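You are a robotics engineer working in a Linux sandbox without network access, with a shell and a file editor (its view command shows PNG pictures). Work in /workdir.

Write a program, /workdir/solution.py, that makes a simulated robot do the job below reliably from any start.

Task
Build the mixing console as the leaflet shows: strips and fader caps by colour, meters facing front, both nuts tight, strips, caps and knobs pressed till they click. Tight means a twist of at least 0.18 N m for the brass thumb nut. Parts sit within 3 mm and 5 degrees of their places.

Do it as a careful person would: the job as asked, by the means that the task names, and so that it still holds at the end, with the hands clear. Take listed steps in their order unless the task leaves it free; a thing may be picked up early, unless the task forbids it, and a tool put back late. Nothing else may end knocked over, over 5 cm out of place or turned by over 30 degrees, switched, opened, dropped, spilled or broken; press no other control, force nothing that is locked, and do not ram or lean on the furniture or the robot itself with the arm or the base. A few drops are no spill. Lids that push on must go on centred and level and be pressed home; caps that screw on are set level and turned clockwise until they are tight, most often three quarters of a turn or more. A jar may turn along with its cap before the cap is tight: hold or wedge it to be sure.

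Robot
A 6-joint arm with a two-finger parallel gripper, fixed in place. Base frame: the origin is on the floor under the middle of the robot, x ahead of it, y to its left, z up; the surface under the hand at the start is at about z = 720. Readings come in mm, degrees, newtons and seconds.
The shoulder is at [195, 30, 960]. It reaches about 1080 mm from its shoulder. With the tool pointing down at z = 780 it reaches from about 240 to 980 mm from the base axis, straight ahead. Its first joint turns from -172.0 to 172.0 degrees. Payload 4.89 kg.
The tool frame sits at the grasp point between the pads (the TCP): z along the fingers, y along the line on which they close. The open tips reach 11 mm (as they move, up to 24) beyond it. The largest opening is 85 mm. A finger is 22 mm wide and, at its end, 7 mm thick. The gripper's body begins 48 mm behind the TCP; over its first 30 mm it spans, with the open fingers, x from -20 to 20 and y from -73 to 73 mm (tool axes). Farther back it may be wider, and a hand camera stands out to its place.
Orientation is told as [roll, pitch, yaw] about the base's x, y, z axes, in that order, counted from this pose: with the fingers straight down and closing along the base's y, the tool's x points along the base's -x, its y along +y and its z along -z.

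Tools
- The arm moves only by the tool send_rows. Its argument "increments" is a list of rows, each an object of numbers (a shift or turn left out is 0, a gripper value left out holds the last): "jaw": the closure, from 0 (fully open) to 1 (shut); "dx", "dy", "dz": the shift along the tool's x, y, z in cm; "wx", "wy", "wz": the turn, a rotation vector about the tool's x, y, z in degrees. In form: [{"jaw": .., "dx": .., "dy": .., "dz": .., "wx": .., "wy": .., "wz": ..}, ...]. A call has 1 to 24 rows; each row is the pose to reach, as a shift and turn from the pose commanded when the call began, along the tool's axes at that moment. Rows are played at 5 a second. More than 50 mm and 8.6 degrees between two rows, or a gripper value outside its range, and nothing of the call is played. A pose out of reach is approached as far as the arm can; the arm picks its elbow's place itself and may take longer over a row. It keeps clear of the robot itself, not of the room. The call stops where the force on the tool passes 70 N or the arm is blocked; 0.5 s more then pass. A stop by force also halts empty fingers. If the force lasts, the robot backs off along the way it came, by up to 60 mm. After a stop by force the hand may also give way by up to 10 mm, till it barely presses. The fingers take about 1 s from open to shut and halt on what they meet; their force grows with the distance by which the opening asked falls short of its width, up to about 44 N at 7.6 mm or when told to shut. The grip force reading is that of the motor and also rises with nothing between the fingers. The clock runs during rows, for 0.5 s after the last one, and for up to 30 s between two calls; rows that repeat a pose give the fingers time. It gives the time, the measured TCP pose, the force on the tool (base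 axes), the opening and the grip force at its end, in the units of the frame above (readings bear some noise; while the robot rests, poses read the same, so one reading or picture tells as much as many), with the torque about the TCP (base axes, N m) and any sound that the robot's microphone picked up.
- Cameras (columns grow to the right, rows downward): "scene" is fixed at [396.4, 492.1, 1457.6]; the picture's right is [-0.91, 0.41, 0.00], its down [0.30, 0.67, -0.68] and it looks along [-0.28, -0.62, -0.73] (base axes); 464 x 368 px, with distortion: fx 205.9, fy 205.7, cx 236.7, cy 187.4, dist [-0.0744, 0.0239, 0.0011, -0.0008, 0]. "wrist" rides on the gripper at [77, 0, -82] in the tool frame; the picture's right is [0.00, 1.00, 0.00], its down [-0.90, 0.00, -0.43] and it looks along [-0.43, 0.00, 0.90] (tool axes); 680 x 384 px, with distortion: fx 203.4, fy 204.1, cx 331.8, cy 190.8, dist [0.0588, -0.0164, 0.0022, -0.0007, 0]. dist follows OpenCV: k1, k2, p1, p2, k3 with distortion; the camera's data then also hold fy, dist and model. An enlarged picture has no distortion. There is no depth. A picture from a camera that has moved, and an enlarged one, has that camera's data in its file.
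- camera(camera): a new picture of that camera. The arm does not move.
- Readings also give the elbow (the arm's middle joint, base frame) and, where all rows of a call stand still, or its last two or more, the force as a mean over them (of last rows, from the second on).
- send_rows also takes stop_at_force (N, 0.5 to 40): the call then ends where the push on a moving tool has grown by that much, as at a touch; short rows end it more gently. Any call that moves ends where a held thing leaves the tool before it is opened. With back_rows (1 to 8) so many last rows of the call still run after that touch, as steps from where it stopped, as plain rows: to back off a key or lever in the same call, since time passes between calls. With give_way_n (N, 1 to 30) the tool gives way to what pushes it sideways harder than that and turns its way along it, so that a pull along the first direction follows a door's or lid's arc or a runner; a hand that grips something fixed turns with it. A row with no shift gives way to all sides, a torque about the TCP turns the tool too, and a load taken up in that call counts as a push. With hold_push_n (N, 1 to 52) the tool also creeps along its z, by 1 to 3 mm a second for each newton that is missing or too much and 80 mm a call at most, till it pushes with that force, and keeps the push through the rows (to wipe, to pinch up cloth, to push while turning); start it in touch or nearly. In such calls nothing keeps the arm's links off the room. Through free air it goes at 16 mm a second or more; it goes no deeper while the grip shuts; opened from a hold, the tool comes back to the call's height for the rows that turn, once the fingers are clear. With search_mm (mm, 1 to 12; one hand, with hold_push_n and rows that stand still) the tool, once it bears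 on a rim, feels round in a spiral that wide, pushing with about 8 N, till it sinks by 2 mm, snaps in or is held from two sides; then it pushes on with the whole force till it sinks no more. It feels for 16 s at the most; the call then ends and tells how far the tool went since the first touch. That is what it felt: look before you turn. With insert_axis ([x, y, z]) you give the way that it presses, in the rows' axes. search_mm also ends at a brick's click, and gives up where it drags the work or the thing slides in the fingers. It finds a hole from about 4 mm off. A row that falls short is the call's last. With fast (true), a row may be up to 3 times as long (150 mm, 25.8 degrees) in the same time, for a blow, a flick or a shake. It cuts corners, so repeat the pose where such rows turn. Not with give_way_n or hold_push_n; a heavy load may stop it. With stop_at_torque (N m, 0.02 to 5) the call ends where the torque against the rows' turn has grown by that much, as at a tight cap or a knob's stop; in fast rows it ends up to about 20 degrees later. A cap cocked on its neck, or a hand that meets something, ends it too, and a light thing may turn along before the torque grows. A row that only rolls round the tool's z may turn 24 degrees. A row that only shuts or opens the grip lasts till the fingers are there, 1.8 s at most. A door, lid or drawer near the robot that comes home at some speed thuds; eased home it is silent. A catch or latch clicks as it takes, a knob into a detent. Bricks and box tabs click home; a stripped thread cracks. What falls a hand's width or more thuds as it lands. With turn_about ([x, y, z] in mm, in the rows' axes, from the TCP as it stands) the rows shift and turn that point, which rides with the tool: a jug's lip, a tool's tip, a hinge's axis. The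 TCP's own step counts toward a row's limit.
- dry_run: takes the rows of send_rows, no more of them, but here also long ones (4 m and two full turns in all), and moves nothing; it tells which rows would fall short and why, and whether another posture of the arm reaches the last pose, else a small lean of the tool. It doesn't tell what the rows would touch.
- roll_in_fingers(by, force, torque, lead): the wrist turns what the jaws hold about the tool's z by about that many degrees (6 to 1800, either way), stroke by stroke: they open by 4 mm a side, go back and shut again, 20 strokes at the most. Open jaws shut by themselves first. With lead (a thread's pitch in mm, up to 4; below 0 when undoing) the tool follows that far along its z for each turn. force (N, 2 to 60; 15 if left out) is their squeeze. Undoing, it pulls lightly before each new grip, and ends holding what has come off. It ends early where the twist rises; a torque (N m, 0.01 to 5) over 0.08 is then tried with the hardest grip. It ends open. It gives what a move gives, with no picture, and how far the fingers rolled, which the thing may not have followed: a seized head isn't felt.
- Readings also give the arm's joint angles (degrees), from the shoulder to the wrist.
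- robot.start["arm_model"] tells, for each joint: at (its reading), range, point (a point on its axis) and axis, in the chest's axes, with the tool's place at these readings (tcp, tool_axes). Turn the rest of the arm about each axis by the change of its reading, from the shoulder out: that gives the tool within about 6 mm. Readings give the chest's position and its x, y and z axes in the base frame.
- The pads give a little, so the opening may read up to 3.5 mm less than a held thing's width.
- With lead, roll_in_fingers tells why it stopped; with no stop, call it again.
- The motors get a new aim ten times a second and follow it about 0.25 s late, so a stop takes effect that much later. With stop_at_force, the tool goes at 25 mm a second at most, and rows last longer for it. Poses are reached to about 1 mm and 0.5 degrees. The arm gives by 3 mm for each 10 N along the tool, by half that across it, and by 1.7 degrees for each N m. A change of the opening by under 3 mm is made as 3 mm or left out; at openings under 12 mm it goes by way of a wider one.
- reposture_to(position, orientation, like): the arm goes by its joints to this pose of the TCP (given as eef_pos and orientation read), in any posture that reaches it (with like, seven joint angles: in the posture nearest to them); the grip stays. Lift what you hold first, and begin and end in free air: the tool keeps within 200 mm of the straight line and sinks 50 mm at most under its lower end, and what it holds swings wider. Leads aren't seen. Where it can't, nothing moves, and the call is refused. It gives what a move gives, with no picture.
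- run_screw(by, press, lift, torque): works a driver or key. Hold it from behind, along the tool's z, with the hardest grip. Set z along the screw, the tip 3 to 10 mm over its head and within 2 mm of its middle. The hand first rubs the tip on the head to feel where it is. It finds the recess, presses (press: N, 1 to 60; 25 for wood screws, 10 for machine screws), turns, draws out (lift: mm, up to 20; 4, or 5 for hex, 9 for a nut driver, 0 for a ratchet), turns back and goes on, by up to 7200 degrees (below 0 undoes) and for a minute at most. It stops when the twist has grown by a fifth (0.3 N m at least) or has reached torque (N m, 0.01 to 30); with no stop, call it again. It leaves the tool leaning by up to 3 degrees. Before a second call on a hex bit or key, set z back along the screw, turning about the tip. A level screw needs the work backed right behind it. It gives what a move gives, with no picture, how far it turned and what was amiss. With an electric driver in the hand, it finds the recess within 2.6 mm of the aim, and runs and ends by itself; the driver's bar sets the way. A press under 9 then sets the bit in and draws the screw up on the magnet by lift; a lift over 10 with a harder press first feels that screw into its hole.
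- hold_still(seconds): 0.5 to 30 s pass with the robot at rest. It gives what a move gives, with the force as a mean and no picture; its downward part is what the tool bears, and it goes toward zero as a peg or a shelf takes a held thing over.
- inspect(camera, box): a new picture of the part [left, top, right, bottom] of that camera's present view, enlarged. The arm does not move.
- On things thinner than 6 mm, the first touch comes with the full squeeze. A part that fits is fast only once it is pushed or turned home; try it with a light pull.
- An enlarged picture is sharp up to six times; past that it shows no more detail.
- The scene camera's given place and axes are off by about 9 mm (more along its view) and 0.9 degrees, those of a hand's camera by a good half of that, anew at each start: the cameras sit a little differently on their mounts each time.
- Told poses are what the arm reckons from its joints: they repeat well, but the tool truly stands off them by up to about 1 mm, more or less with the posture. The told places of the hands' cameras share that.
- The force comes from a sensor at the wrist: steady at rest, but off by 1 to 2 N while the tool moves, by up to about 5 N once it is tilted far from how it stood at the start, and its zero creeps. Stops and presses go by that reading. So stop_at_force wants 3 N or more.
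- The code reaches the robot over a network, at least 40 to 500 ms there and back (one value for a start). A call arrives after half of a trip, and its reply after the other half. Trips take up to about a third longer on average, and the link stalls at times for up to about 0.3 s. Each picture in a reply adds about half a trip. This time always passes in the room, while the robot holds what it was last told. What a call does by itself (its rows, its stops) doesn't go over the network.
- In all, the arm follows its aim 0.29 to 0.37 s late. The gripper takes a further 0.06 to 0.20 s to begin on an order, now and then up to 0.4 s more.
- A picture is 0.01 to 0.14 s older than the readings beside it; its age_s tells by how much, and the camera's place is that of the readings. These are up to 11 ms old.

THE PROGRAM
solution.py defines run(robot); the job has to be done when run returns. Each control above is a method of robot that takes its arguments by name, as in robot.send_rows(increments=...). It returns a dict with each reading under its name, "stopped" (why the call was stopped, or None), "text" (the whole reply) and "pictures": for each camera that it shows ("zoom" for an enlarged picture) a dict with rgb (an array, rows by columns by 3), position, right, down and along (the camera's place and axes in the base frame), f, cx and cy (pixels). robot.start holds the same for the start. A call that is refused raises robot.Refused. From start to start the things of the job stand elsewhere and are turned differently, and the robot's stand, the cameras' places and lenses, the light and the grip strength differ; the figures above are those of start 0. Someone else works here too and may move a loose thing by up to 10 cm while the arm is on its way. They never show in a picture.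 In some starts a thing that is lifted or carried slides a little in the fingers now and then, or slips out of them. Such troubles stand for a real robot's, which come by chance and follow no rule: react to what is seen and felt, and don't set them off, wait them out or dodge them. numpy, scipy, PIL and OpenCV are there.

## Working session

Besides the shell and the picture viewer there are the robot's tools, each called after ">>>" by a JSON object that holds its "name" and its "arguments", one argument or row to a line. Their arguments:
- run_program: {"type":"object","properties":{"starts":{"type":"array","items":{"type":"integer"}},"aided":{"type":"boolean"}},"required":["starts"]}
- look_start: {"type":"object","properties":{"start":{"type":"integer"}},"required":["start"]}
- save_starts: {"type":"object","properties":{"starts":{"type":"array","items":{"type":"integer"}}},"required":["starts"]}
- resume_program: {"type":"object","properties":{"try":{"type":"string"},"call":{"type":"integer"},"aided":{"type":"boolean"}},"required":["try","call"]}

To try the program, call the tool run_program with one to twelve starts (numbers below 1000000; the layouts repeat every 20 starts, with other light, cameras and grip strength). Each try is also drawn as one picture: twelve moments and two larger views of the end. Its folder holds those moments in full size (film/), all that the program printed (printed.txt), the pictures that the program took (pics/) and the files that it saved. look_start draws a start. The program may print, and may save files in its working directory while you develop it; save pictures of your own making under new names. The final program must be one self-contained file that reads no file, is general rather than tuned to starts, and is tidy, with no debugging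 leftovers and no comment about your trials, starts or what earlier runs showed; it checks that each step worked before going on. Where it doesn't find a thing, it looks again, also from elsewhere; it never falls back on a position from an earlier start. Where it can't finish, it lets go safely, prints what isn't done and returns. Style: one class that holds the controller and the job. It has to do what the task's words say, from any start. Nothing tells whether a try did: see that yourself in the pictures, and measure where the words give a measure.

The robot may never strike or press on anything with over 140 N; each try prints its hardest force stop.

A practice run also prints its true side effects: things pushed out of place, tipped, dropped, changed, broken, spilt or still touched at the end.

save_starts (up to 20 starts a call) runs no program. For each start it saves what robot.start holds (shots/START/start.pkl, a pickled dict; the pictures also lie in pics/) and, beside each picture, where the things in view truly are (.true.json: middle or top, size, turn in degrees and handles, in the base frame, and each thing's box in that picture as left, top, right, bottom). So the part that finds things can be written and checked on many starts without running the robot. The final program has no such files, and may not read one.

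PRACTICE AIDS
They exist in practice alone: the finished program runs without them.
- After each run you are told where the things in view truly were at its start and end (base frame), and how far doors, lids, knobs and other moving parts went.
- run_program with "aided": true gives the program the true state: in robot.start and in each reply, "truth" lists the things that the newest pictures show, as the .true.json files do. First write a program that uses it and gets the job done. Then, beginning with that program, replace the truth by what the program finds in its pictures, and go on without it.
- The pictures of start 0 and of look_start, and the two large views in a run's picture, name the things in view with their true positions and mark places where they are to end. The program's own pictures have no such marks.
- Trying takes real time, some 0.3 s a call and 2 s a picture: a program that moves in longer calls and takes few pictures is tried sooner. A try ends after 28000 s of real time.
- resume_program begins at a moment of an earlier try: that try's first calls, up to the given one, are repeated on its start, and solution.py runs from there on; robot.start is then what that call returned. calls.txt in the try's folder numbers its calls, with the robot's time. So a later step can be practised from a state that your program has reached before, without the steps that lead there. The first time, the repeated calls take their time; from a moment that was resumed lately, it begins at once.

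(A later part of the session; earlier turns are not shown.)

```bash
cd /workdir; sed -n 1,440p dev/p2_job.py
```

```text
# ---------------------------------------------------------------- the kit

def grips(width, tips, yaws, offsets=(0,), cost=0.0, middle=0.0):
    """Ways to hold a part across a width, with the fingertips at a height over its foot."""
    return [Record(width=width, cost=cost + 0.6 * abs(along),
                   pose=shift(middle) @ turn(z=yaw) @ shift(along, 0, tips + tip_depth(width)) @ DOWN)
            for yaw in yaws for along in offsets]


def pinch(width, middle, rotation, long, tall, cost=0.0):
    """Two faces of a part that the pads can bear on, a width apart along the rotation's y axis."""
    contacts = lattice(*(np.linspace(-size / 2, size / 2, 1 + int(size / 1.5)) for size in (long, 0, tall)))
    return Record(width=width, pose=shift(*middle) @ rotation, contacts=contacts, cost=cost)


def kit():
    """The kinds of parts.

    period is the turn after which one looks the same, twin a pose that looks much like it, spins the turns in which it
    may be seated (with a cost), entry the height at which it meets its place and push the force that seats it. grips
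    are for seating it. For one that has fallen, turns are the ways it may lie, pinches the places to take it by, and
    steady is the lean from which it comes down upright.
    """
    around, halfway = range(0, 360, 30), range(0, 180, 15)
    across_x, across_y, across_z = turn(z=90), turn(), turn(x=90)
    any_axis = np.array([Rotation.align_vectors([way], [Z])[0].as_matrix() for way in directions(15)])
    strip = Record(shape=strip_model(False), period=360, twin=shift(-40) @ turn(z=180), spins={0: 0}, entry=20, push=26,
                   grips=grips(32, 25.2, (0, 180), (0, 12, -12, 24, -24, 36, -36)), steady=30,
                   turns=turns_of('ZYX', np.r_[:360:7.5], np.r_[-24:25:12], np.r_[:360:22.5]),
                   pinches=[pinch(2.5, (BLADE[0], 0, 37), across_x, 5, 9, 8)]
                   + [pinch(width, (x, 0, z), rotation, 24, tall, abs(x) / 6) for x in (0, 20, -20, 40, -40)
                      for width, z, rotation, tall in ((32, 25.8, across_y, 9), (27.2, 10, across_y, 18),
                                                       (31, 15.5, across_z, 26))])
    bridge = Record(shape=bridge_model(), period=360, twin=turn(z=180), spins={0: 0}, entry=21, push=8,
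                    grips=grips(30, 24, (90, -90), (0, 10, -10, 20, -20), middle=1), steady=40,
                    turns=turns_of('ZXY', np.r_[:360:6], np.r_[-20:21:10], np.r_[:360:30]),
                    pinches=[pinch(5.2, (0, y, 2.6), across_z, 30, 4, 40) for y in (81, -81)]
                    + [pinch(width, (x, y, z), rotation, 24, tall, abs(y) / 4) for y in (0, 20, -20, 40, -40)
                       for width, x, z, rotation, tall in ((30, 1, 24, across_x, 32), (38, 0, 2.6, across_x, 4),
                                                           (41.3, 1, 20.6, across_z, 24))])
    nut = Record(shape=nut_model(), period=0, twin=None, spins=dict.fromkeys(around, 0), entry=16, push=6,
                 grips=grips(28, 5.5, around), steady=71, turns=any_axis,
                 pinches=[pinch(14, (0, 0, 7), across_z, 10, 10)]
                 + [pinch(28, (0, 0, 9.5), turn(z=yaw), 0, 8) for yaw in halfway])
    cap = Record(shape=cap_model(), period=180, twin=None, spins={0: 0, 180: 0}, entry=9, push=18,
                 grips=grips(14, 3.5, (0, 180), (0, 5, -5)) + grips(22, 3.5, (90, -90), (0, 5, -5), 12), steady=32,
                 turns=turns_of('ZYX', np.r_[:360:15], np.r_[:91:22.5], np.r_[:180:22.5]),
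                 pinches=[pinch(22, (0, 0, 6.5), across_x, 12, 11), pinch(14, (0, 0, 6.5), across_y, 20, 11),
                          pinch(13, (0, 0, 6.5), across_z, 20, 12)])
    knob = Record(shape=knob_model(), period=0, twin=None, spins={a: 40 * (a > 0) for a in around}, entry=11, push=20,
                  grips=grips(16, 3.5, around), steady=30, turns=any_axis,
                  pinches=[pinch(15, (0, 0, 7.4), across_z, 10, 10)]
                  + [pinch(16, (0, 0, 6.5), turn(z=yaw), 0, 12) for yaw in halfway])
    return {'strip': strip, 'bridge': bridge, 'nut': nut, 'cap': cap, 'knob': knob}


def righting_grips(part):
    """Ways to hold a part as it lies, each with the best lie in which to let it go over a floor at the origin.

    A part that cannot be brought near enough to upright is laid on its side, to be taken again from there. Grips like
    those that were tried before on the same spot cost more.
    """
    stances = turns_of('YZ', np.linspace(0, SLANT, 8), np.r_[:360:15]) @ DOWN[:3, :3]
    ups, slants = stances[:, 2].T, angle_of(-stances[:, 2, 2])
    corners, middle = corners_of(part.shape), middle_of(part.shape)[0]
    for pinched, angle, flip in product(part.kind.pinches, range(0, 360, 5), (0, 180)):
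        side = pinched.pose @ turn(y=angle) @ turn(z=flip)
        hand = part.pose @ side
        slant = lean(hand @ DOWN)
        if slant > SLANT + 12:
            continue
        back, opened = inv(side), hand_model(round(pinched.width + 6))
        contacts = put(back @ pinched.pose, pinched.contacts)
        leans = angle_of(back[:3, 2] @ ups)
        repeats = sum(apart(hand, other)[0] < 10 and np.abs((hand * other).sum(0)[1:3]).min() > 0.94
                      for other in part.tried)
        costs = np.where(leans < part.kind.steady, 0.3 * leans, 60 + 0.3 * np.abs(leans - 85) + 100 * (leans > 128))
        costs += pinched.cost + 0.15 * (slant + slants) + 15 * repeats
        part_low, hand_low = (put(back, corners) @ ups).min(0), (opened.skin @ ups).min(0) - 2
        for x, tip in lattice(np.r_[-12:13:2], np.r_[-4:17:1.5]):
            covered = ((np.abs(contacts[:, 0] - x) < 9.5) & (contacts[:, 2] < tip - 1.5)).sum()
            if covered < 3:
                continue
            tcp = np.array([x, 0, tip - tip_depth(pinched.width)])
            floor = np.minimum(part_low, hand_low + tcp @ ups)
            height = put(back, middle) @ ups - floor
            totals = costs + 1.5 * height + 0.6 * (part_low - floor) ** 2 + 30 / np.sqrt(covered)
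            best = totals.argmin()
            lie = shift(z=height[best])
            lie[:3, :3] = stances[best] @ back[:3, :3]
            yield Record(width=pinched.width, side=side, pose=side @ shift(*tcp), lie=lie @ shift(*-middle),
                         cost=totals[best])


def fits_round(shape, grip):
    """Whether the hand, shut nearly to a grip's width, is clear of the part itself."""
    hand = hand_model(round(grip.width + 3))
    return max(sunk(put(grip.pose, hand.skin), shape.solids), sunk(put(inv(grip.pose), shape.skin), hand.solids)) < -1.3


def steps_of(labels):
    """The leaflet's steps for the bays' colours; each is a list of parts, whose order is free."""
    kinds = kit()

    def part(name, kind, seat, colour=None, host=None, shape=None):
        return Record(name=name, sort=kind, kind=kinds[kind], shape=shape or kinds[kind].shape, colour=colour,
                      host=host, seat=shift(*seat), pose=None, last=None, seated=None, done=False, setbacks=0,
                      fallen=False, tried=[])

    strips = [part(f'{colour} strip', 'strip', bay, colour, shape=strip_model(colour != 'white'))
              for colour, bay in zip(labels, BAYS)]
    return [strips, [part('meter bridge', 'bridge', BRIDGE_SEAT)],
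            [part(f'{side} nut', 'nut', stud) for side, stud in zip(('left', 'right'), STUDS)],
            [part(f'{strip.colour} fader cap', 'cap', BLADE, strip.colour, strip) for strip in strips],
            [part(f'knob of the {strip.name}', 'knob', SHAFT, None, strip) for strip in strips
             if strip.colour != 'white']]


# ---------------------------------------------------------------- the job

class ConsoleBuilder:
    """Drives the arm, keeps track of where the things are and builds the console.

    A setback is raised as a RuntimeError; the part is then looked for anew and tried again.
    """
    TRIES = 12
    SEEN = 0.6                              # the agreement of edges from which a thing counts as seen
    UPRIGHT = 4.0                           # the lean up to which a part counts as standing
    WRIST = 168.0                           # how far the last joint is turned at the most
    REACH = 790.0                           # from the shoulder to the end of the forearm, nearly stretched
    LINKS = (242.0, 100.0, 127.0)           # from the TCP to the wrist's middle, and its two links to the forearm

    def __init__(self, robot):
        self.robot = robot
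        self.heard = ''
        self.note(robot.start)
        self.aim = self.tool                # the pose that the arm was last told
        arm, chest = robot.start['arm_model'], shift(*robot.start['chest position'])
        chest[:3, :3] = np.transpose(robot.start['chest axes'])
        self.shoulder = put(chest, arm['point'][0])
        self.side_step = (np.array(arm['tcp']) - arm['point'][0]) @ arm['axis'][1]
        self.mount_error = np.eye(4)
        self.lens = view_of(robot.start['pictures']['wrist'], self.mount_error)
        self.mount = inv(self.tool) @ self.lens.told
        self.white = np.full(3, 220.0)
        self.frame_shape = frame_model()
        self.frame = None
        self.floor = TABLE + BOARD
        self.site = shift(560, 0, self.floor)               # where the frame stood at first
        self.bench, self.keep_out = prism(rectangle(0, 0, 600, 1400), -BOARD, 0, 200), model()
        self.steps, self.parts = [], []
        self.vacated = []                   # the points at which a part has gone missing
        self.held = None                    # the part in the fingers, its grip and its pose in the tool's axes

    # ------------------------------------------------------------ the arm

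    def note(self, reply):
        self.tool = shift(*reply['eef_pos'])
        self.tool[:3, :3] = Rotation.from_euler('xyz', reply['orientation'], degrees=True).as_matrix() @ DOWN[:3, :3]
        self.gap = reply['finger_gap']
        self.heard += ''.join(line for line in reply['text'].splitlines() if line.startswith('heard'))
        return reply

    def send(self, rows, trail=(), **options):
        """Plays rows. A load that is missed on the way through the trail's poses fell some three rows earlier."""
        reply = self.note(self.robot.send_rows(increments=rows, **options))
        if self.held and ('left the tool' in reply['text'] or self.gap < self.held.grip.width - 5):
            self.aim = self.tool
            trail = trail or [self.tool]
            nearest = int(np.argmin([apart(pose, self.tool)[0] for pose in trail]))
            self.lose(self.held.part, trail[max(nearest - 3, 0)] @ self.held.pose, fallen=True)
            self.held = None
            raise RuntimeError('it slipped out of the fingers')
        return reply

    def arm_at(self, hand):
        """For a pose of the hand: the wrist's joints, how far the arm is stretched and the last joint is turned."""
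        middle = put(hand, (0, 0, -self.LINKS[0]))
        x, y, _ = middle - self.shoulder
        swing = np.degrees(np.arctan2(y, x) - np.arcsin(min(self.side_step / np.hypot(x, y), 1.0)))
        side = put(turn(z=swing), Y)
        link = unit(np.cross(hand[:3, 2], side))
        joints = middle - np.cumsum([0 * Z, self.LINKS[1] * link, self.LINKS[2] * side], 0)
        return Record(joints=joints, swing=swing, stretch=np.linalg.norm(joints[2] - self.shoulder),
                      wrist=np.degrees(np.arctan2(-link @ hand[:3, 1], -link @ hand[:3, 0])))

    def reaches(self, hand):
        """Whether the arm gets to a pose. A leaning hand needs more room from the robot's body."""
        arm = self.arm_at(hand)
        return abs(arm.wrist) < self.WRIST and 200 + 2.3 * lean(hand @ DOWN) < arm.stretch < self.REACH + 20

    def works_at(self, hand):
        """Whether the arm gets to a pose, and up and back from it."""
        ways_out = ((0, 0), (0, 60), (60, 60), (70, 0))
        return all(self.reaches(shift(z=up) @ hand @ shift(z=-back)) for up, back in ways_out)

    def bulk(self, hand, gap):
        """Points on the hand and on the wrist."""
        balls = self.arm_at(hand).joints[:, None] + 72 * unit(lattice(*[(-1, 0, 1)] * 3))
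        return np.vstack([put(hand, hand_model(round(gap)).skin), *balls])

    def way(self, start, goal, pace):
        """Poses along a straight line, turning the way that the last joint allows."""
        yaws = [arm.swing + arm.wrist for arm in map(self.arm_at, (start, goal))]
        tilts = [six_of(turn(z=-yaw) @ pose @ DOWN)[3:] for yaw, pose in zip(yaws, (start, goal))]
        one, other = (np.r_[pose[:3, 3], yaw, tilt] for pose, yaw, tilt in zip((start, goal), yaws, tilts))
        change = other - one
        count = int(max(np.linalg.norm(change[:3]) / pace, (abs(change[3]) + np.linalg.norm(change[4:])) / 8)) + 1
        return [shift(*at[:3]) @ turn(z=at[3]) @ turn(*at[4:]) @ DOWN for at in np.linspace(one, other, count + 1)[1:]]

    def follow(self, poses, gap=None, touch=None):
        """Goes through poses, one to a row. Returns False if a touch of that force ended it."""
        options = {'stop_at_force': touch} if touch else {}
        jaw = {} if gap is None else {'jaw': float(np.clip(1 - gap / 85, 0, 1))}
        for first in range(0, len(poses), 20):
            leg = poses[first:first + 20]
            sixes = [six_of(inv(self.aim) @ pose) / [10, 10, 10, 1, 1, 1] for pose in (*leg, leg[-1])]
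            reply = self.send([dict(zip(('dx', 'dy', 'dz', 'wx', 'wy', 'wz'), map(float, six)), **jaw)
                               for six in sixes], poses, **options)
            if reply['stopped'] or 'out of reach' in reply['text']:
                self.aim = self.tool
                if touch and reply['stopped']:
                    return False
                raise RuntimeError(f"the arm fell short ({reply['stopped'] or 'out of reach'})")
            self.aim = leg[-1]
        if not touch:
            lag = six_of(inv(self.aim) @ self.tool)
            self.aim = self.aim @ step(lag * (0.35 if np.abs(lag).max() < 0.8 else 1.0))
        return True

    def move(self, goal, pace, touch=None):
        """Goes straight to a pose, by pace mm a row."""
        return self.follow(self.way(self.aim, goal, pace), touch=touch)

    def rise(self, height):
        """Draws the hand straight back, out of any touch."""
        count = int(height / 15) + 1
        self.send([{'dz': -height / 10 * min(k / count, 1)} for k in range(1, count + 2)])
        self.aim = self.tool

    def jaws(self, gap):
        self.send([{'jaw': float(np.clip(1 - gap / 85, 0, 1))}])

    def press(self, force, rows=5, **options):
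        self.send([{'dz': 0.0}] * rows, hold_push_n=force, **options)
        self.aim = self.tool

    def safe_heights(self, poses, gap, margin):
        """The lowest heights of the TCP at which the hand and its load keep clear of everything in these poses."""
        ground, heights = terrain(self.obstacles(), margin + 4), []
        for pose in poses:
            load = [put(pose @ self.held.pose, self.held.part.shape.skin)] if self.held else []
            heights.append(pose[2, 3] + margin - headroom(ground, np.vstack([self.bulk(pose, gap), *load])))
        return np.array(heights)

    def travel(self, goal, gap=None):
        """Goes to a pose over whatever is in the way. A load is carried low, so that it cannot fall far."""
        pace, margin = (20, 8) if self.held else (34, 16)
        poses = [self.aim, *self.way(self.aim, at_height(goal, self.aim[2, 3]), pace)]
        needs = maximum_filter1d(self.safe_heights(poses, max(self.gap, gap or 0), margin), 3)
        if not self.held:
            needs = np.maximum(needs, self.floor + 110)
        needs[[0, -1]] = np.maximum(needs[[0, -1]], (self.aim[2, 3], goal[2, 3]))
        needs = np.minimum(np.maximum.accumulate(needs), np.maximum.accumulate(needs[::-1])[::-1])
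        rows = np.arange(len(needs))
        heights = (needs - pace * np.abs(rows[:, None] - rows)).max(1)
        if heights[0] > self.aim[2, 3] + 1:
            self.move(at_height(self.aim, heights[0]), pace)
        self.follow([at_height(pose, height) for pose, height in zip(poses[1:], heights[1:])], gap)
        if heights[-1] > goal[2, 3] + 0.1 and not (self.move(goal, 5, touch=8) if self.held else self.move(goal, 25)):
            raise RuntimeError('something stood in the way')

    # ------------------------------------------------------------ the things

    def standing(self, but=None):
        carried = self.held and self.held.part
        return [part for part in self.parts if part.pose is not None and part is not but and part is not carried]

    def things(self, but=None):
        """The solids of all that is known to stand about."""
        solids = solids_at(self.site, self.bench)
        if self.frame is not None:
            solids += solids_at(self.frame, self.frame_shape)
        return solids + [solid for part in self.standing(but) for solid in solids_at(part.pose, part.shape)]

    def obstacles(self, but=None):
        return self.things(but) + solids_at(self.site, self.keep_out)

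    def hand_solids(self, but=None):
        solids = solids_at(self.tool, hand_model(round(self.gap)))
        if self.held and self.held.part is not but:
            solids += solids_at(self.tool @ self.held.pose, self.held.part.shape)
        return solids

    def screens(self, part):
        return self.hand_solids(part) + self.things(part)

    def set_frame(self, pose):
        self.frame = pose
        for part in self.parts:
            if part.seated is not None:
                part.pose = pose @ part.seated

    def seat_of(self, part):
        return (part.host.pose if part.host else self.frame) @ part.seat

    def lose(self, part, near=None, fallen=False):
        """Forgets a part's pose. One that may have fallen is not taken to stand upright when it is looked for."""
        part.last = part.pose if near is None else near
        part.pose, part.seated, part.done, part.fallen = None, None, False, fallen
        self.vacated = [point for point in self.vacated if np.linalg.norm(point - part.last[:3, 3]) > 60]
        self.vacated.append(part.last[:3, 3])

    # ------------------------------------------------------------ seeing

    def snap(self, points, margin=10.0):
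        """An enlarged picture of the hand camera that holds these points as far as it can."""
        pixels, grain = project(self.lens, np.asarray(points), self.tool @ self.mount @ self.mount_error)
        size, spare = self.lens.size, margin / np.median(grain)
        low, high = np.clip(pixels.min(0) - spare, 0, size), np.clip(pixels.max(0) + spare, 0, size)
        extent = size * np.clip(((high - low) / size).max(), 1 / 6, 1)
        corner = np.clip((low + high - extent) / 2, 0, size - extent)
        reply = self.robot.inspect(camera='wrist', box=[int(round(v)) for v in (*corner, *(corner + extent))])
        return view_of(reply['pictures']['zoom'], self.mount_error)

    def bring_camera(self, point, distance, yaw, tilt):
        """Brings the hand camera over a point."""
        hand = turn(z=yaw) @ turn(y=tilt) @ DOWN
        eye = np.asarray(point) - distance * put(hand, (-0.2, 0, 0.98))
        hand[:3, 3] = eye - put(hand, self.mount[:3, 3])
        while self.arm_at(hand).stretch > self.REACH:
            hand[:3, 3] += 5 * unit(self.shoulder - hand[:3, 3]) * [1, 1, 0]
        hand[2, 3] = max(hand[2, 3], self.safe_heights([hand], 85, 16)[0])
        if not self.reaches(hand):
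            raise RuntimeError('the camera cannot be brought there')
        self.travel(hand, None if self.held else 85)

    def look_around(self, point, half):
        """Views from above and from four sides of what lies within half of a point, as far as the arm gets there."""
        views, swing = [], self.arm_at(shift(*point) @ DOWN).swing
        for yaw in np.array([135, 45, 0, -45, -135]) * np.copysign(1, self.arm_at(self.aim).wrist):
            try:
                self.bring_camera(point, 130 + half, swing + yaw, -20 if yaw else 10)
            except RuntimeError:
                continue
            views.append(self.snap(point + np.c_[circle(0, 0, 2 * half), np.zeros(24)], 0))
            views[-1].screens = self.hand_solids()
        return views

    def snap_patch(self, pose, long, wide):
        return self.snap(put(pose, np.c_[rectangle(0, 0, long, wide), np.zeros(4)]), 0)

    def console_shape(self):
        return joined(self.frame_shape, *(placed(part.seated, part.shape) for part in self.parts
                                          if part.seated is not None))

    def search_frame(self, view, centre, half):
        """The frame's pose in a view, wherever it stands near the centre, or None."""
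        shape, screens = self.console_shape(), self.hand_solids()
        found = [fit([view], shape, guess, (8, 8, 15, 0, 0, 4), screens, reaches=(8, 5, 3, 2, 1))
                 for guess in likely_poses(view, shape, self.floor, centre, half, 360, 4)]
        pose, quality = max(found, key=lambda pair: pair[1], default=(None, 0))
        return pose if quality > self.SEEN and share_shown(view, shape, pose) > 0.9 else None

    def find_frame(self):
        places = [(560, -150), (560, 200), (560, -500), (780, -150), (350, -350), (350, 350)]
        for x, y in places if self.frame is None else [self.frame[:2, 3], *places]:
            self.bring_camera((x, y, self.floor), 420, 0, 9)
            pose = self.search_frame(self.snap_patch(shift(x, y, self.floor), 440, 760), (x, y), 380)
            if pose is not None:
                return self.set_frame(pose)
        raise RuntimeError('the console frame is not to be seen')

    def calibrate_camera(self):
        """Measures how the hand camera sits on its mount, from views of the frame, and reads the bays' labels."""
        views, poses, error = [], [], 0.0
        for x, y, yaw, tilt in ((0, 0, 0, 12), (0, 180, 0, 9), (0, 0, -50, 5), (0, 0, -110, -8), (0, 0, 0, -20),
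                                (0, 0, 110, 10), (0, 0, 60, -8), (0, -180, 0, 9)):
            self.bring_camera(put(self.frame, (x, y, 25)), 250, heading(self.frame) + yaw, tilt)
            view = self.snap(corners_of(self.frame_shape, self.frame), 5)
            pose, quality = fit([view], self.frame_shape, self.frame, (20, 20, 20, 3, 3, 5), self.hand_solids(),
                                reaches=(10, 7, 4, 2.5, 1.5, 0.8))
            if quality > 0.7:
                views.append(view)
                poses.append(pose)
                self.mount_error, self.frame, error = calibrate(views, self.frame_shape, poses)
        if len(views) < 7 or error > 0.6:
            self.mount_error = np.eye(4)
            raise RuntimeError('the views of the console frame do not agree')
        self.floor, self.site = self.frame[2, 3], self.frame
        self.bench, self.keep_out = bench_model(), keep_out_model()
        labels = [paint_of(views[0], spots((LABEL_X - 4, LABEL_X + 4), (y - 13, y - 12, y + 12, y + 13), DECK),
                           poses[0]) for _, y, _ in BAYS]
        self.white = max((np.median(samples, 0) for samples in labels if len(samples)), key=np.min)
        colours = [colour_of(samples, self.white) for samples in labels]
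        if set(colours) != set(COLOURS):
            raise RuntimeError('the labels cannot be read')
        return colours

    def settle(self, view, part, guess):
        """The pose of a loose part near a guess, how well it agrees, and the share of it that shows."""
        screens, kind = self.screens(part), part.kind
        best = None
        for start in [guess] if kind.twin is None else [guess, guess @ kind.twin]:
            pose, quality = fit([view], part.shape, start, (4, 4, 0, 0, 0, 6 * (kind.period > 0)), screens)
            share = share_shown(view, part.shape, pose, screens)
            found = Record(pose=pose, quality=quality, share=share, evidence=share * (quality - 0.55),
                           colour=colour_of(paint_of(view, part.shape, pose, screens), self.white))
            if best is None or (quality > 0.55 and found.evidence > best.evidence):
                best = found
        if part.sort == 'knob':
            best.pose = shift(*best.pose[:3, 3]) @ turn(z=pointer_of(view, best.pose))
        return best

    def check_loose(self, view, target=None):
        """Updates the loose parts that a view shows, and forgets those that are no longer there."""
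        loose = [part for part in self.standing() if part.seated is None and lean(part.pose) < self.UPRIGHT]
        for part in loose:
            if part is not target and share_shown(view, part.shape, part.pose, self.screens(part)) < 0.7:
                continue
            found = self.settle(view, part, part.pose)
            if found.quality < 0.5:
                self.lose(part)
                continue
            part.pose = found.pose
            if part is target and part.colour not in (None, found.colour):
                owners = [other for other in loose if other.sort == part.sort and other.colour == found.colour]
                self.lose(part)
                for owner in owners:
                    part.pose, owner.pose = owner.pose, found.pose
                return

    def overlaps(self, part, pose):
        """Whether a part at this pose would be in the same space as a thing that is known."""
        return sunk(put(pose, core_of(part.shape)), self.obstacles(part)) > 2

    def seek_lost(self, view, centre, half, floor):
        """Looks in a view for the parts whose places are not known, and at each find again, enlarged."""
```

```bash
cd /workdir; sed -n 441,879p dev/p2_job.py
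```

```text
        for sort in dict.fromkeys(part.sort for part in self.parts):
            lost = [part for part in self.parts if part.sort == sort and part.pose is None and not part.fallen]
            if not lost:
                continue
            kind = lost[0].kind
            count = 4 + 2 * sum(part.sort == sort for part in self.parts)
            founds = [self.settle(view, lost[0], guess)
                      for guess in likely_poses(view, kind.shape, floor, centre, half, kind.period, count)]
            for found in sorted(founds, key=lambda found: -found.evidence):
                if not lost or found.quality < 0.45 or found.share < 0.5 or self.overlaps(lost[0], found.pose):
                    continue
                found = self.settle(self.snap(corners_of(kind.shape, found.pose), 12), lost[0], found.pose)
                owners = [part for part in lost if part.colour in (None, found.colour)]
                if owners and found.quality > 0.68:
                    owners[0].pose = found.pose
                    lost = [part for part in lost if part.pose is None]

    def survey(self, point, yaw=0.0, tilt=9.0):
        """Looks at the surroundings of a point, with the hand staying over the board."""
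        x, y, _ = put(inv(self.frame), (*point[:2], self.floor))
        over = put(self.frame, (np.clip(x, -150, 100), np.clip(y, -330, 330), 15))
        self.bring_camera(over, 290, heading(self.frame) + yaw, tilt)
        view = self.snap_patch(self.frame @ shift(x, y, 15), 270, 400)
        self.check_loose(view)
        self.seek_lost(view, point, 240, self.floor)

    def look_for(self, part, point, half):
        """The ways in which a part may lie within half of a point, the likeliest first."""
        views = self.look_around(point, half + middle_of(part.shape)[1])
        if len(views) < 2:
            return []
        if np.linalg.norm(point - self.frame[:3, 3]) < 170:
            self.see_frame(views, shift(*self.frame[:3, 3]))
        return lying(views, part, point, half, self.things(part), self.white)

    def search(self, part):
        """Looks for a part however it lies, outward from where it was last, and at each find again from near."""
        middle = middle_of(part.shape)[0]
        last = put(self.frame if part.last is None else part.last, middle)
        points = put(self.site, lattice(np.r_[-290:111:100], np.r_[-400:401:100], [0]))
        points = np.array([last, *sorted(points, key=lambda point: np.linalg.norm((point - last)[:2]))])
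        points[:, 2] = np.minimum(heights_at(terrain(self.obstacles(), 10), points), self.floor + DECK) + 12
        for point in points:
            for guess in self.look_for(part, point, 70):
                finds = self.look_for(part, put(guess.pose, middle), 15) if guess.worth > 0.05 else []
                if finds and finds[0].worth > 0.22 and finds[0].quality > 0.5:
                    part.pose, part.fallen = self.levelled(finds[0].pose), False
                    return
        part.setbacks += self.TRIES // 2
        raise RuntimeError('it is not to be seen')

    def levelled(self, pose):
        """The pose, set exactly upright if it stands on the board or the table."""
        floor = min((self.floor, self.floor - BOARD), key=lambda floor: abs(pose[2, 3] - floor))
        if lean(pose) < self.UPRIGHT and abs(pose[2, 3] - floor) < 1.5:
            return shift(*pose[:2, 3], floor) @ turn(z=heading(pose))
        return pose

    def find(self, part):
        """Looks where things have gone missing, then farther and from other sides till this part's place is known."""
        while self.vacated:
            self.survey(self.vacated.pop())
        places = [put(self.frame, (x, y, 0)) for x in (30, -120) for y in (290, -290, 0)]
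        places.sort(key=lambda point: 0 if part.last is None else np.linalg.norm(point - part.last[:3, 3]))
        for point, (yaw, tilt) in product(places[:3], ((25, -8), (-25, 16))):
            if part.pose is None and not part.fallen:
                self.survey(point, yaw, tilt)
        if part.pose is None:
            self.search(part)

    def see_held(self, views):
        """Measures how the held part lies in the fingers."""
        held = self.held
        shape, screens = held.part.shape, self.screens(held.part)
        pivot = self.tool @ shift(z=tip_depth(held.grip.width) - 4)
        expected = self.tool @ held.pose
        pose, quality = fit(views, shape, expected, (0.8, 0.4, 0.3, 0.2, 0.4, 0.3), screens, pivot=pivot)
        if quality < 0.75 or apart(pose, expected)[0] > 1.2:
            for x, z, pitch in product((0, -4, 4), (0, 4), (0, -7, 7)):
                start = pivot @ shift(x, 0, z) @ turn(y=pitch) @ inv(pivot) @ expected
                other, better = fit(views, shape, start, (4, 0.4, 4, 0.3, 8, 0.3), screens, pivot=pivot)
                if better > quality + 0.05:
                    pose, quality = other, better
        if quality < 0.5:
            raise RuntimeError('it is not seen in the fingers')
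        if held.part.sort == 'knob':
            pose = pose @ turn(z=pointer_of(views[0], pose) - heading(pose))
        held.pose = inv(self.tool) @ pose

    def see_frame(self, views, pivot):
        """Measures the frame's pose, by itself and by the parts on it."""
        loose = [solid for part in self.standing() if part.seated is None for solid in solids_at(part.pose, part.shape)]
        shape, screens = self.console_shape(), self.hand_solids() + loose
        frame, quality = fit(views, shape, self.frame, (3, 3, 0.4, 0, 0, 1), screens, pivot=pivot)
        for x, y in ((0, 0), (4, 0), (-4, 0), (0, 4), (0, -4)):
            if quality < 0.7:
                other, better = fit(views, shape, shift(x, y) @ self.frame, (6, 6, 0.4, 0, 0, 2), screens,
                                    reaches=(5, 3, 1.5, 1.0, 0.7), pivot=pivot)
                if better > quality:
                    frame, quality = other, better
        if quality > 0.55:
            self.set_frame(frame)
        return quality > 0.55

    def see_place(self, views, part):
        """Measures where the place of a part is."""
        pivot = shift(*self.seat_of(part)[:3, 3])
        if not self.see_frame(views, pivot):
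            return False
        if part.host:
            pose, quality = fit(views, part.host.shape, part.host.pose, (1, 1, 0.3, 0, 0, 0.5),
                                self.screens(part.host), reaches=(1.2, 0.7), pivot=pivot)
            if quality > self.SEEN:
                part.host.pose = pose
        return True

    # ------------------------------------------------------------ handling

    def plan(self, part):
        """The best way to take a part and to seat it, or None if its neighbours leave the fingers no room."""
        seat = self.seat_of(part)
        grounds = [terrain(self.obstacles(part), margin) for margin in (0.5, 1.2, 2.0, 3.0)]
        plans = []
        for grip in part.kind.grips:
            hand = part.pose @ grip.pose
            if not self.works_at(hand):
                continue
            for spare, cost in ((10, 0), (4, 10)):
                room = room_for(self.bulk(hand, grip.width + spare), grounds)
                if room:
                    break
            else:
                continue
            cost += grip.cost - 5 * room + 0.03 * abs(wrap(heading(hand @ DOWN)))
            for spin, extra in part.kind.spins.items():
                final = seat @ turn(z=spin) @ grip.pose
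                room = room_for(self.bulk(final, grip.width + 4), grounds[:3])
                if room and self.reaches(final):
                    extra += 0.1 * abs(wrap(heading(final @ DOWN) - heading(self.frame))) - 10 * room
                    plans.append(Record(grip=grip, opening=grip.width + spare, spin=spin, cost=cost + extra))
        return min(plans, key=lambda plan: plan.cost, default=None)

    def sweep(self, hand, gap, backs):
        """Points on the hand as it is drawn back from a pose by these distances."""
        return np.vstack([self.bulk(hand @ shift(z=-back), gap) for back in backs])

    def free_place(self, part, grip, lie):
        """The pose of the hand at the nearest place on the board or table with room for a part that lies so."""
        ground = terrain(self.obstacles(part), 6)
        places = put(self.site, lattice(np.r_[-240:-159:20, -30:111:20], np.r_[-370:371:20], [0]))
        places[:, 2] = heights_at(ground, places)
        fringe = lattice((-16, 0, 16), (-16, 0, 16), [0])
        start = part.pose @ grip.pose
        wrist = self.arm_at(start).wrist
        for place in sorted(places[places[:, 2] < self.floor + 1], key=lambda at: np.linalg.norm(at - start[:3, 3])):
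            poses = [shift(*place) @ turn(z=heading(self.site) - heading(lie) + yaw) @ lie for yaw in range(0, 360, 30)]
            for pose in sorted(poses, key=lambda pose: abs(self.arm_at(pose @ grip.pose).wrist - wrist)):
                hand, covered = pose @ grip.pose, np.vstack(put(pose, part.shape.skin) + fringe[:, None])
                if (np.ptp(heights_at(ground, covered)) < 1 and self.works_at(hand)
                        and headroom(ground, self.sweep(hand, grip.width + 6, (0, 30, 60))) > 0
                        and all(map(self.reaches, self.way(shift(z=40) @ start, shift(z=40) @ hand, 40)))):
                    return hand
        return None

    def plan_righting(self, part):
        """The best way to take a part however it lies and to put it down elsewhere."""
        grounds = [terrain(self.obstacles(part), margin) for margin in (0.4, 1.2, 2.5)]
        best = Record(cost=np.inf)
        for grip in sorted(righting_grips(part), key=lambda grip: grip.cost):
            hand = part.pose @ grip.pose
            if grip.cost >= best.cost:
                break
            if not room_for(self.bulk(hand, grip.width), grounds[:1]) or not self.works_at(hand):
                continue
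            for spare, cost in ((10, 0), (6, 3), (3, 8)):
                room = room_for(np.vstack([self.bulk(hand, grip.width),
                                           self.sweep(hand, grip.width + spare, range(0, 41, 8))]), grounds)
                cost += grip.cost + 6 * (2.5 - room)
                if room and cost < best.cost and fits_round(part.shape, grip):
                    best = Record(grip=grip, opening=grip.width + spare, spin=0, cost=cost)
        place = self.free_place(part, best.grip, best.grip.lie) if best.cost < np.inf else None
        if place is None:
            raise RuntimeError('the fingers cannot get at it')
        return best, place

    def stand_up(self, part):
        """Takes a part that lies badly or has no room round it, and puts it down in the open."""
        plan, place = self.plan_righting(part)
        hand, ground = part.pose @ plan.grip.pose, terrain(self.obstacles(), 3)
        part.tried.append(part.pose @ plan.grip.side)
        hovers = [hand @ shift(z=-back) for back in range(25, 81, 5)]
        self.travel(next((hover for hover in hovers if headroom(ground, self.bulk(hover, plan.opening)) > 4),
                         hovers[-1]), plan.opening)
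        view, screens = self.snap(corners_of(part.shape, part.pose), 15), self.screens(part)
        pose, quality = fit([view], all_round(part.shape), part.pose, (0.7, 0.7, 0.7, 1, 1, 1), screens,
                            pivot=part.pose @ plan.grip.side)
        if quality > 0.5:
            part.pose = pose
        elif quality < 0.25 and share_shown(view, part.shape, part.pose, screens) > 0.5:
            raise RuntimeError('it is no longer there')
        self.move(part.pose @ plan.grip.pose @ shift(z=-20), pace=6, touch=6)
        self.grasp(part, plan)
        self.set_down(place)

    def set_down(self, place):
        part = self.held.part
        self.travel(shift(z=8) @ place)
        self.move(shift(z=-1) @ place, pace=1.5, touch=4)
        last = self.tool @ self.held.pose
        self.let_go(6)
        self.lose(part, last, fallen=True)
        self.rise(60)

    def approach(self, part):
        """Hovers over a part that stands with room round it, and sees that it is where the plan has it."""
        for _ in range(8):
            self.find(part)
            plan = self.plan(part) if lean(part.pose) < self.UPRIGHT else None
            if plan is None:
                self.stand_up(part)
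                continue
            expected = part.pose
            hand = expected @ plan.grip.pose
            self.travel(at_height(hand, self.safe_heights([hand], plan.opening, 9)[0]), plan.opening)
            self.check_loose(self.snap(corners_of(part.shape, expected), 30), part)
            if part.pose is not None and np.all(np.array(apart(part.pose, expected)) < (3, 8)):
                return plan
        raise RuntimeError('it does not stay in its place')

    def grasp(self, part, plan):
        if not self.move(part.pose @ plan.grip.pose, pace=3, touch=5):
            raise RuntimeError('the fingers met something')
        self.jaws(0)
        if abs(self.gap - plan.grip.width) > 2.5:
            self.jaws(plan.opening)
            raise RuntimeError('the fingers did not close on it')
        seen, pose = inv(self.tool) @ part.pose, inv(plan.grip.pose)
        pose[[0, 2], 3] = seen[[0, 2], 3]
        self.held = Record(part=part, grip=plan.grip, pose=pose, spin=plan.spin)

    def goal(self, height=0.0):
        """The pose of the hand at which the held part is at this height over its seat."""
        held = self.held
        return self.seat_of(held.part) @ shift(z=height) @ turn(z=held.spin) @ inv(held.pose)

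    def height(self):
        """How far the held part is over its seat."""
        return (inv(self.seat_of(self.held.part)) @ self.tool @ self.held.pose)[2, 3]

    def line_up(self):
        """Holds the part over its place and measures the two against each other."""
        part = self.held.part
        for _ in range(3):
            self.travel(self.goal(part.kind.entry + 14))
            before = self.goal()
            corners = corners_of(part.shape, self.tool @ self.held.pose)
            views = [self.snap(np.vstack([corners, self.seat_of(part)[:3, 3]]), 35)]
            if part.sort == 'bridge':
                hole = min(put(self.frame, STUDS), key=lambda stud: np.linalg.norm(stud - views[0].pose[:3, 3]))
                views.append(self.snap([hole, hole + (part.kind.entry + 14) * Z], 35))
            self.see_held(views)
            if not self.see_place(views, part):
                self.find_frame()
            elif np.all(np.array(apart(before, self.goal())) < (3, 2.5)):
                return
        raise RuntimeError('it cannot be lined up with its place')

    def enter(self, feel):
        """Lowers the held part into or onto its place. If it stands on a rim, it may feel round for the way in."""
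        entry = self.held.part.kind.entry
        self.move(self.goal(entry + 3), pace=6)
        self.move(self.goal(-1), pace=1.5, touch=4)
        if feel and self.height() > 0.6 * entry:
            self.press(10, search_mm=3)
        return self.height() < 0.6 * entry

    def push_home(self):
        """Presses the held part till it clicks; the bridge only has to lie on its seat."""
        part = self.held.part
        if part.sort == 'bridge':
            self.press(part.kind.push)
            home = self.height() < 1.5
        else:
            for force in (part.kind.push, part.kind.push + 10):
                self.press(force, 6)
                if 'snap' in self.heard:
                    break
            home = 'snap' in self.heard
        self.press(2)
        if not home and part.sort != 'bridge':
            home = not self.move(self.aim @ shift(z=-4), pace=0.5, touch=4)
        if home:
            self.let_go(4)
        return home

    def screw_on(self):
        """Turns the held nut down its thread till it is tight. The fingers are set low on it anew every two turns."""
        part = self.held.part
        self.press(part.kind.push)
        if self.height() > THREAD + 1.5:
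            return False
        width, part.pose, self.held = self.held.grip.width, self.seat_of(part), None
        for by in (360, *[720] * 8):
            reply = self.note(self.robot.roll_in_fingers(by=by, force=15, torque=0.25, lead=1.0))
            self.aim = self.tool
            if 'rose to the torque' in reply['text']:
                return True
            if self.gap < width:
                raise RuntimeError('the fingers lost it')
            over = shift(*put(part.pose, (0, 0, 8.8 + tip_depth(width))))
            self.move(over @ turn(z=heading(self.aim @ DOWN)) @ DOWN, pace=2, touch=6)
        raise RuntimeError('it does not get tight')

    def let_go(self, spare):
        width, self.held = self.held.grip.width, None
        self.jaws(width + spare)

    def sits(self, part, view):
        """Whether a view shows a part in its place; if so, its pose on the frame is noted."""
        seat, period = self.seat_of(part), part.kind.period
        place = seat @ turn(z=heading(part.pose) - heading(seat)) if period < 360 else seat
        pose, quality = fit([view], part.shape, place, (1, 1, 0, 0, 0, 1.5 * (period > 0)), self.screens(part))
        if quality < 0.5 or np.any(np.array(apart(pose, place)) > (2.2, 3.5)):
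            return False
        part.pose, part.seated = pose, inv(self.frame) @ pose
        return True

    def review(self, parts):
        """Looks at the console from above, and from other sides if need be. Parts not seen in place count as lost."""
        unseen = list(parts)
        for yaw, tilt in ((0, 10), (60, -5), (-60, 0)):
            self.bring_camera(put(self.frame, (0, 0, 45)), 220, heading(self.frame) + yaw, tilt)
            view = self.snap_patch(self.frame @ shift(z=45), 200, 280)
            if not self.see_frame([view], shift(*self.frame[:3, 3])):
                self.find_frame()
                continue
            unseen = [part for part in unseen if not self.sits(part, view)]
            if not unseen:
                return
        for part in unseen:
            self.lose(part, fallen=True)

    def on_seat(self):
        """Whether the held part is in its place already, though perhaps not home."""
        kind = self.held.part.kind
        off = inv(self.seat_of(self.held.part)) @ self.tool @ self.held.pose
        return (np.linalg.norm(off[:2, 3]) < 2.5 and off[2, 3] < 0.5 * kind.entry
                and (self.held.part.sort == 'nut' or abs(wrap(heading(off) - self.held.spin)) < 4))

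    def assemble(self, part):
        self.grasp(part, self.approach(part))
        for attempt in range(4):
            self.heard = ''
            entered = attempt == 0 and self.on_seat()
            if not entered:
                self.line_up()
                entered = self.enter(attempt > 0)
            seated = inv(self.frame) @ self.seat_of(part) @ turn(z=self.held.spin)
            if entered and (self.screw_on() if part.sort == 'nut' else self.push_home()):
                break
            self.rise(part.kind.entry + 10 - self.height())
        else:
            raise RuntimeError('it does not go into its place')
        part.seated, part.pose = seated, self.frame @ seated
        self.rise(30)
        if part.sort == 'bridge' or not self.sits(part, self.snap(corners_of(part.shape, part.pose), 25)):
            self.review([part])
        if part.seated is None:
            raise RuntimeError('it is not seen in its place')
        part.done = True

    def recover(self, part):
        """Gets the hand clear and empty after a setback. A load goes to a free place, else back or straight down."""
        for attempt in range(3):
            try:
                if not self.held and self.gap < 3:
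                    self.jaws(part.kind.grips[0].width + 4)
                self.rise(35)
                if self.held:
                    grip = Record(pose=inv(self.held.pose), width=self.held.grip.width)
                    places = (self.free_place(part, grip, getattr(self.held.grip, 'lie', turn())),
                              part.pose @ grip.pose, at_height(self.aim, self.safe_heights([self.aim], self.gap, 0)[0]))
                    self.set_down(next(place for place in places[attempt:] if place is not None))
                break
            except (RuntimeError, self.robot.Refused) as setback:
                print(f'{part.name}: {setback}')
        if part.pose is not None and not self.held:
            self.lose(part, fallen=True)

    def get_bearings(self):
        """Finds the frame, reads its labels and looks over the parts on either side of it."""
        for attempt in range(3):
            try:
                self.find_frame()
                self.steps = steps_of(self.calibrate_camera())
                break
            except RuntimeError as setback:
                print(f'console frame: {setback}')
        else:
            raise RuntimeError('the console frame cannot be measured')
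        self.parts = [part for parts in self.steps for part in parts]
        for side in (-290, 290):
            self.survey(put(self.frame, (30, side, 0)))

    def work(self):
        """Goes through the steps in their order. Within one, a fallen part comes first, then the one nearest to the
        frame, which is carried over the fewest others; one that keeps giving trouble waits for the rest."""
        while True:
            waiting = next((waiting for parts in self.steps
                            if (waiting := [part for part in parts if not part.done])), None)
            if waiting is None:
                return
            part = min(waiting, key=lambda part: (part.setbacks // 4, not part.fallen,
                                                  0 if part.pose is None else apart(part.pose, self.frame)[0]))
            if part.setbacks >= self.TRIES or self.held:
                raise RuntimeError(f'the {part.name} was tried too often')
            try:
                self.assemble(part)
                print(f'{part.name}: in place')
                if len(waiting) == 1:
                    self.review([part for part in self.parts if part.done])
            except (RuntimeError, self.robot.Refused) as setback:
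                print(f'{part.name}: {setback}')
                part.setbacks += 1
                self.recover(part)

    def build(self):
        try:
            self.get_bearings()
            self.work()
        except (RuntimeError, self.robot.Refused) as trouble:
            print(f'stopped: {trouble}')
        self.rise(60)
        undone = [part.name for part in self.parts if not part.done] if self.parts else ['everything']
        print(f'not done: {", ".join(undone)}' if undone else 'the console is built')


def run(robot):
    ConsoleBuilder(robot).build()
```

```bash
cd /workdir; cat dev/p3_dbg.py; cat dev/ed.py; cat dev/x_drop.py; cat dev/x_only.py; cat /tmp/xd.py; cat dev/mkdrop.sh; cat dev/rec.sh; cat dev/seg.sh
```

```text
# ======== development only ========
import pickle as _pk, time as _tm, traceback as _tb
np.set_printoptions(precision=2, suppress=True, linewidth=200)
_B = ConsoleBuilder
_log = open('log.txt', 'w')
_S = Record(n=0, b=None, truth=[], clock=0, t0=_tm.time())
_print = print
def L(*a):
    _print(f'[{_S.clock:6.1f} c{_S.n}]', *a, file=_log, flush=True)
def print(*a):
    L('>>>', *a)
    if 'in place' not in a[0] or 'not' in a[0]: _print(f'c{_S.n}', *a)
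def _s(T): return None if T is None else np.r_[T[:3, 3], six_of(turn(z=-heading(T)) @ T)[3:5], heading(T)].round(2).tolist()
_STD = ('clock', 'eef_pos', 'orientation', 'contact_force', 'wrist_torque', 'finger_gap', 'gripper_force', 'joint angles', 'elbow', 'joints allow', 'chest', 'mean force')
_known = []
def _truth(t):
    for o in (t if isinstance(t, list) else t.get('things', [])):
        if 'yaw' not in o: continue
        v = np.r_[o['centre'], o['yaw'] / 2, o['tilt'] / 2]
        if not any(n == o['name'] and np.abs(v - w).max() < 3 for n, w in _known):
            _known.append((o['name'], v)); L('TRUE', o['name'], o['centre'], 'yaw', wrap(o['yaw'] + 90), 'tilt', o['tilt'], o['foot_top_z'])
class _Robot:
    def __init__(s, r): s._r = r; s.start = r.start; s.Refused = r.Refused; s.pics = 0
    def __getattr__(s, k):
        f = getattr(s._r, k)
        def g(**kw):
            r = f(**kw); _S.n += 1
            if r.get('truth'): _S.truth = r['truth']; _truth(r['truth'])
            if 'eef_pos' in r:
                _S.clock = r['clock']; ex = ' | '.join(l for l in r['text'].split('\n') if l and not l.startswith(_STD))
                L('  ', k, {a: b for a, b in kw.items() if a != 'increments'} or '', r['eef_pos'], r['orientation'], 'F', r['contact_force'], 'g', r['finger_gap'], ex[:230])
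            else:
                s.pics += 1; L('  ', k, 'pic', s.pics, kw.get('box'))
            return r
        return g
_fit = fit
def fit(views, shape, pose, freedom, *a, **k):
    p, q = _fit(views, shape, pose, freedom, *a, **k); _S.q = q; _S.qs = getattr(_S, 'qs', [])[-30:] + [round(q, 2)]
    return p, q
def _wrap(name, after):
    f = getattr(_B, name)
    def g(s, *a, **k):
        _S.qs = []; pre = Record(held=s.held and s.held.pose.copy(), frame=s.frame, poses={p.name: p.pose for p in s.parts})
        r = None
        try:
            r = f(s, *a, **k); return r
        finally:
            try: after(s, pre, r, *a)
            except Exception as e: L('dbg', name, repr(e))
    setattr(_B, name, g)
def _changes(tag):
    def f(s, pre, r, *a):
        for p in s.parts:
            o = pre.poses[p.name]
            if p.pose is not o and (o is None or p.pose is None or len(a) > 1 and a[1] is p or apart(o, p.pose)[0] > 1): L(tag, p.name, _s(o), '->', _s(p.pose))
        L(tag, 'q', _S.qs)
    return f
_wrap('check_loose', _changes('check')); _wrap('seek_lost', _changes('seek'))
_wrap('find_frame', lambda s, pre, r: L('frame', _s(s.frame), _S.qs))
_wrap('calibrate_camera', lambda s, pre, r: L('calib', six_of(s.mount_error), _s(s.frame), r, s.white, _S.qs))
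_wrap('see_held', lambda s, pre, r, v: L('HELD', s.held.part.name, six_of(s.held.pose @ inv(pre.held))[3:], (s.held.pose - pre.held)[:3, 3], _S.qs))
_wrap('see_place', lambda s, pre, r, v, p: L('PLACE', p.name, 'frame', _s(s.frame), 'seat', _s(s.seat_of(p)), 'nominal', _s(s.frame @ (p.host.seat if p.host else np.eye(4)) @ p.seat), _S.qs))
_wrap('plan', lambda s, pre, r, p: L('plan', p.name, r and (r.grip.width, _s(p.pose @ r.grip.pose @ DOWN), r.opening, r.spin, round(r.cost, 1))))
_wrap('press', lambda s, pre, r, *a: s.held and L('pressed', a, 'height', round(s.height(), 2), 'off', six_of(inv(s.goal()) @ s.tool)))
_wrap('enter', lambda s, pre, r, *a: s.held and L('ENTER', s.held.part.name, r, a, 'height', round(s.height(), 2), 'off', six_of(inv(s.goal()) @ s.tool)))
def _conf(s, pre, r, p, v): L('SITS', r, p.name, _s(inv(s.seat_of(p)) @ _S.p), _S.qs)
_fit2 = fit
def fit(*a, **k):
    r = _fit2(*a, **k); _S.p = r[0]; return r
_wrap('sits', _conf)
_wrap('see_frame', lambda s, pre, r, *a: L('see_frame', _s(s.frame), _S.qs))
def _lf(s, pre, r, p, point, half): L('LOOK', p.name, point.round(), half, [(round(o.quality, 2), round(o.worth, 2), _s(o.pose), round(lean(o.pose))) for o in r or [] if o.worth > -9])
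_wrap('look_for', _lf)
def _pr(s, pre, r, p):
    plan, place = r; g = plan.grip; hand = p.pose @ g.pose; end = place @ inv(g.pose)
    L('RIGHT %s lean %.0f w%.1f open+%d cost %.0f/%.0f pickslant %.0f placeslant %.0f lean-> %.0f drop %.1f at %s tcp %s' % (p.name, lean(p.pose), g.width, plan.opening - g.width, g.cost, plan.cost, lean(hand @ DOWN), lean(place @ DOWN), lean(end), corners_of(p.shape, end)[:, 2].min() - s.floor, end[:3, 3].round(), g.pose[:3, 3].round()))
_wrap('plan_righting', _pr)
_mv = _B.follow
def _mv2(s, poses, *a, **k):
    r = _mv(s, poses, *a, **k); goal = poses[-1]
    if s.held: L('      landed', r, (s.tool - goal)[:3, 3], six_of(inv(goal) @ s.tool)[3:])
    return r
_B.follow = _mv2
_snap = _B.snap
def _snap2(s, *a, **k):
    v = _snap(s, *a, **k)
    _pk.dump(dict(pic=s.robot.pics, rgb=v.rgb.astype(np.uint8), told=v.told, pose=v.pose, f=v.f, centre=v.centre, tool=s.tool, gap=s.gap, frame=s.frame, floor=s.floor, white=s.white,
                  parts={p.name: (p.pose, p.seated) for p in s.parts}, held=s.held and (s.held.part.name, s.held.pose), site=s.site), open(f'v{s.robot.pics:03d}.pkl', 'wb'))
    return v
_B.snap = _snap2
_run = run
def run(robot):
    try: _run(_Robot(robot))
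    except BaseException: L(_tb.format_exc()); _print(_tb.format_exc()[-900:])
    _print('clock', _S.clock, 'calls', _S.n, 'cpu', round(_tm.process_time()), 'real', round(_tm.time() - _S.t0))
def sub(path, *pairs):
    s=open(path).read()
    for a,b in zip(pairs[::2],pairs[1::2]):
        assert s.count(a)==1,(s.count(a),a)
        s=s.replace(a,b)
    open(path,'w').write(s)
def method(name,new,path='/workdir/dev/p2_job.py'):
    """replace the method/function `name` by new text"""
    import re
    s=open(path).read()
    m=re.search(r'^( *)def '+name+r'\(.*?(?=\n\n+ {0,4}(?:def |# -----|class |@)|\Z)',s,re.S|re.M)
    ind=len(m.group(1)); start=m.start()
    e=re.search(r'\n\n+ {0,%d}(?:def |# -----|class |@)'%ind,s[start:])
    end=start+e.start() if e else len(s)
    open(path,'w').write(s[:start]+new.strip('\n')+s[end:]+('' if e else '\n'))
P1,P2,P3='/workdir/dev/p1_geo.py','/workdir/dev/p2_job.py','/workdir/dev/p3_dbg.py'

# forced drops for testing the recovery
_D = Record(rng=None, done=set(), P=DROP_P, wild=DROP_WILD, sorts=DROP_SORTS)
_line_up = _B.line_up
def _line_up2(s):
    part = s.held.part
    if _D.rng is None: _D.rng = np.random.default_rng(int(abs(s.frame[0, 3]) * 1000) % 100000)
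    rng = _D.rng
    if part.name not in _D.done:
        _D.done.add(part.name)
        if part.sort in _D.sorts and rng.random() < _D.P:
            goal = s.goal(part.kind.entry + 14)
            hand = s.way(s.aim, at_height(goal, s.aim[2, 3]), 5); hand = hand[int(rng.uniform(0.15, 1.0) * (len(hand) - 1))]
            wild = rng.random() < _D.wild
            if wild:
                a = rng.uniform(0, 2 * np.pi) if part.sort not in ('strip', 'bridge') else np.pi * rng.integers(2) + rng.uniform(-.2, .2) + (part.sort == 'bridge') * np.pi / 2
                t = rng.uniform(30, 54)
                other = shift(*hand[:3, 3]) @ turn(t * np.cos(a), t * np.sin(a), 0) @ shift(*-hand[:3, 3]) @ hand
                if s.reaches(other): hand = other
            s.travel(at_height(hand, s.safe_heights([hand], s.gap, 8)[0] + wild * rng.uniform(0, 15)))
            last = s.tool @ s.held.pose; w = s.held.grip.width
            s.held = None; s.lose(part, shift(*rng.uniform(-15, 15, 2)) @ last, fallen=True)
            s.jaws(w + 16); s.rise(25); s.jaws(0)
            raise RuntimeError('TEST DROP' + ' wild' * wild)
    return _line_up(s)
_B.line_up = _line_up2

_steps_of = steps_of
_gb = _B.get_bearings
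def _gb2(s):
    _gb(s); s.steps = [[p for p in st if p.sort in DROP_SORTS] for st in s.steps]
_B.get_bearings = _gb2

# forced drops for testing the recovery
_D = Record(rng=None, done=set(), P=DROP_P, wild=DROP_WILD, sorts=DROP_SORTS)
_line_up = _B.line_up
def _line_up2(s):
    part = s.held.part
    if _D.rng is None: _D.rng = np.random.default_rng(int(abs(s.frame[0, 3]) * 1000) % 100000)
    rng = _D.rng
    if part.name not in _D.done:
        _D.done.add(part.name)
        if part.sort in _D.sorts and rng.random() < _D.P:
            goal = s.goal(part.kind.entry + 14)
            hand = s.way(s.aim, at_height(goal, s.aim[2, 3]), 5); hand = hand[int(rng.uniform(0.35, 0.9) * (len(hand) - 1))]
            wild = rng.random() < _D.wild
            if wild:
                a = rng.uniform(0, 2 * np.pi) if part.sort not in ('strip', 'bridge') else np.pi * rng.integers(2) + rng.uniform(-.2, .2) + (part.sort == 'bridge') * np.pi / 2
                t = rng.uniform(30, 54)
                other = shift(*hand[:3, 3]) @ turn(t * np.cos(a), t * np.sin(a), 0) @ shift(*-hand[:3, 3]) @ hand
                if s.reaches(other): hand = other
            s.travel(at_height(hand, s.safe_heights([hand], s.gap, 8)[0] + wild * rng.uniform(0, 15)))
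            last = s.tool @ s.held.pose; w = s.held.grip.width
            s.held = None; s.lose(part, shift(*rng.uniform(-15, 15, 2)) @ last, fallen=True)
            s.jaws(w + 16); s.rise(25); s.jaws(0)
            raise RuntimeError('TEST DROP' + ' wild' * wild)
    return _line_up(s)
_B.line_up = _line_up2
cd /workdir; echo "
DROP_P, DROP_WILD, DROP_SORTS = $1, $2, '$3'.split(',')" > /tmp/cfg.py; dev/mk.sh /tmp/cfg.py dev/x_drop.py
grep -E ">>>|LOOK|RIGHT|TRUE" runs/$1*/log.txt | grep -v "left out" | awk -v a=${2:-0} -v b=${3:-99999} '{match($0,/ c[0-9]+\]/); n=substr($0,RSTART+2,RLENGTH-3)+0; if(n>=a&&n<=b) print}' | sed 's/np.float64//g; s/^\[ *[0-9.]* //' | cut -c1-${4:-200}
awk -v a=$2 -v b=$3 '{match($0,/ c[0-9]+\]/); n=substr($0,RSTART+2,RLENGTH-3)+0; if(n>=a&&n<=b) print}' runs/$1*/log.txt | sed 's/np.float64//g; s/^\[ *[0-9.]* //; s/send_rows//' | cut -c1-${4:-260}
```

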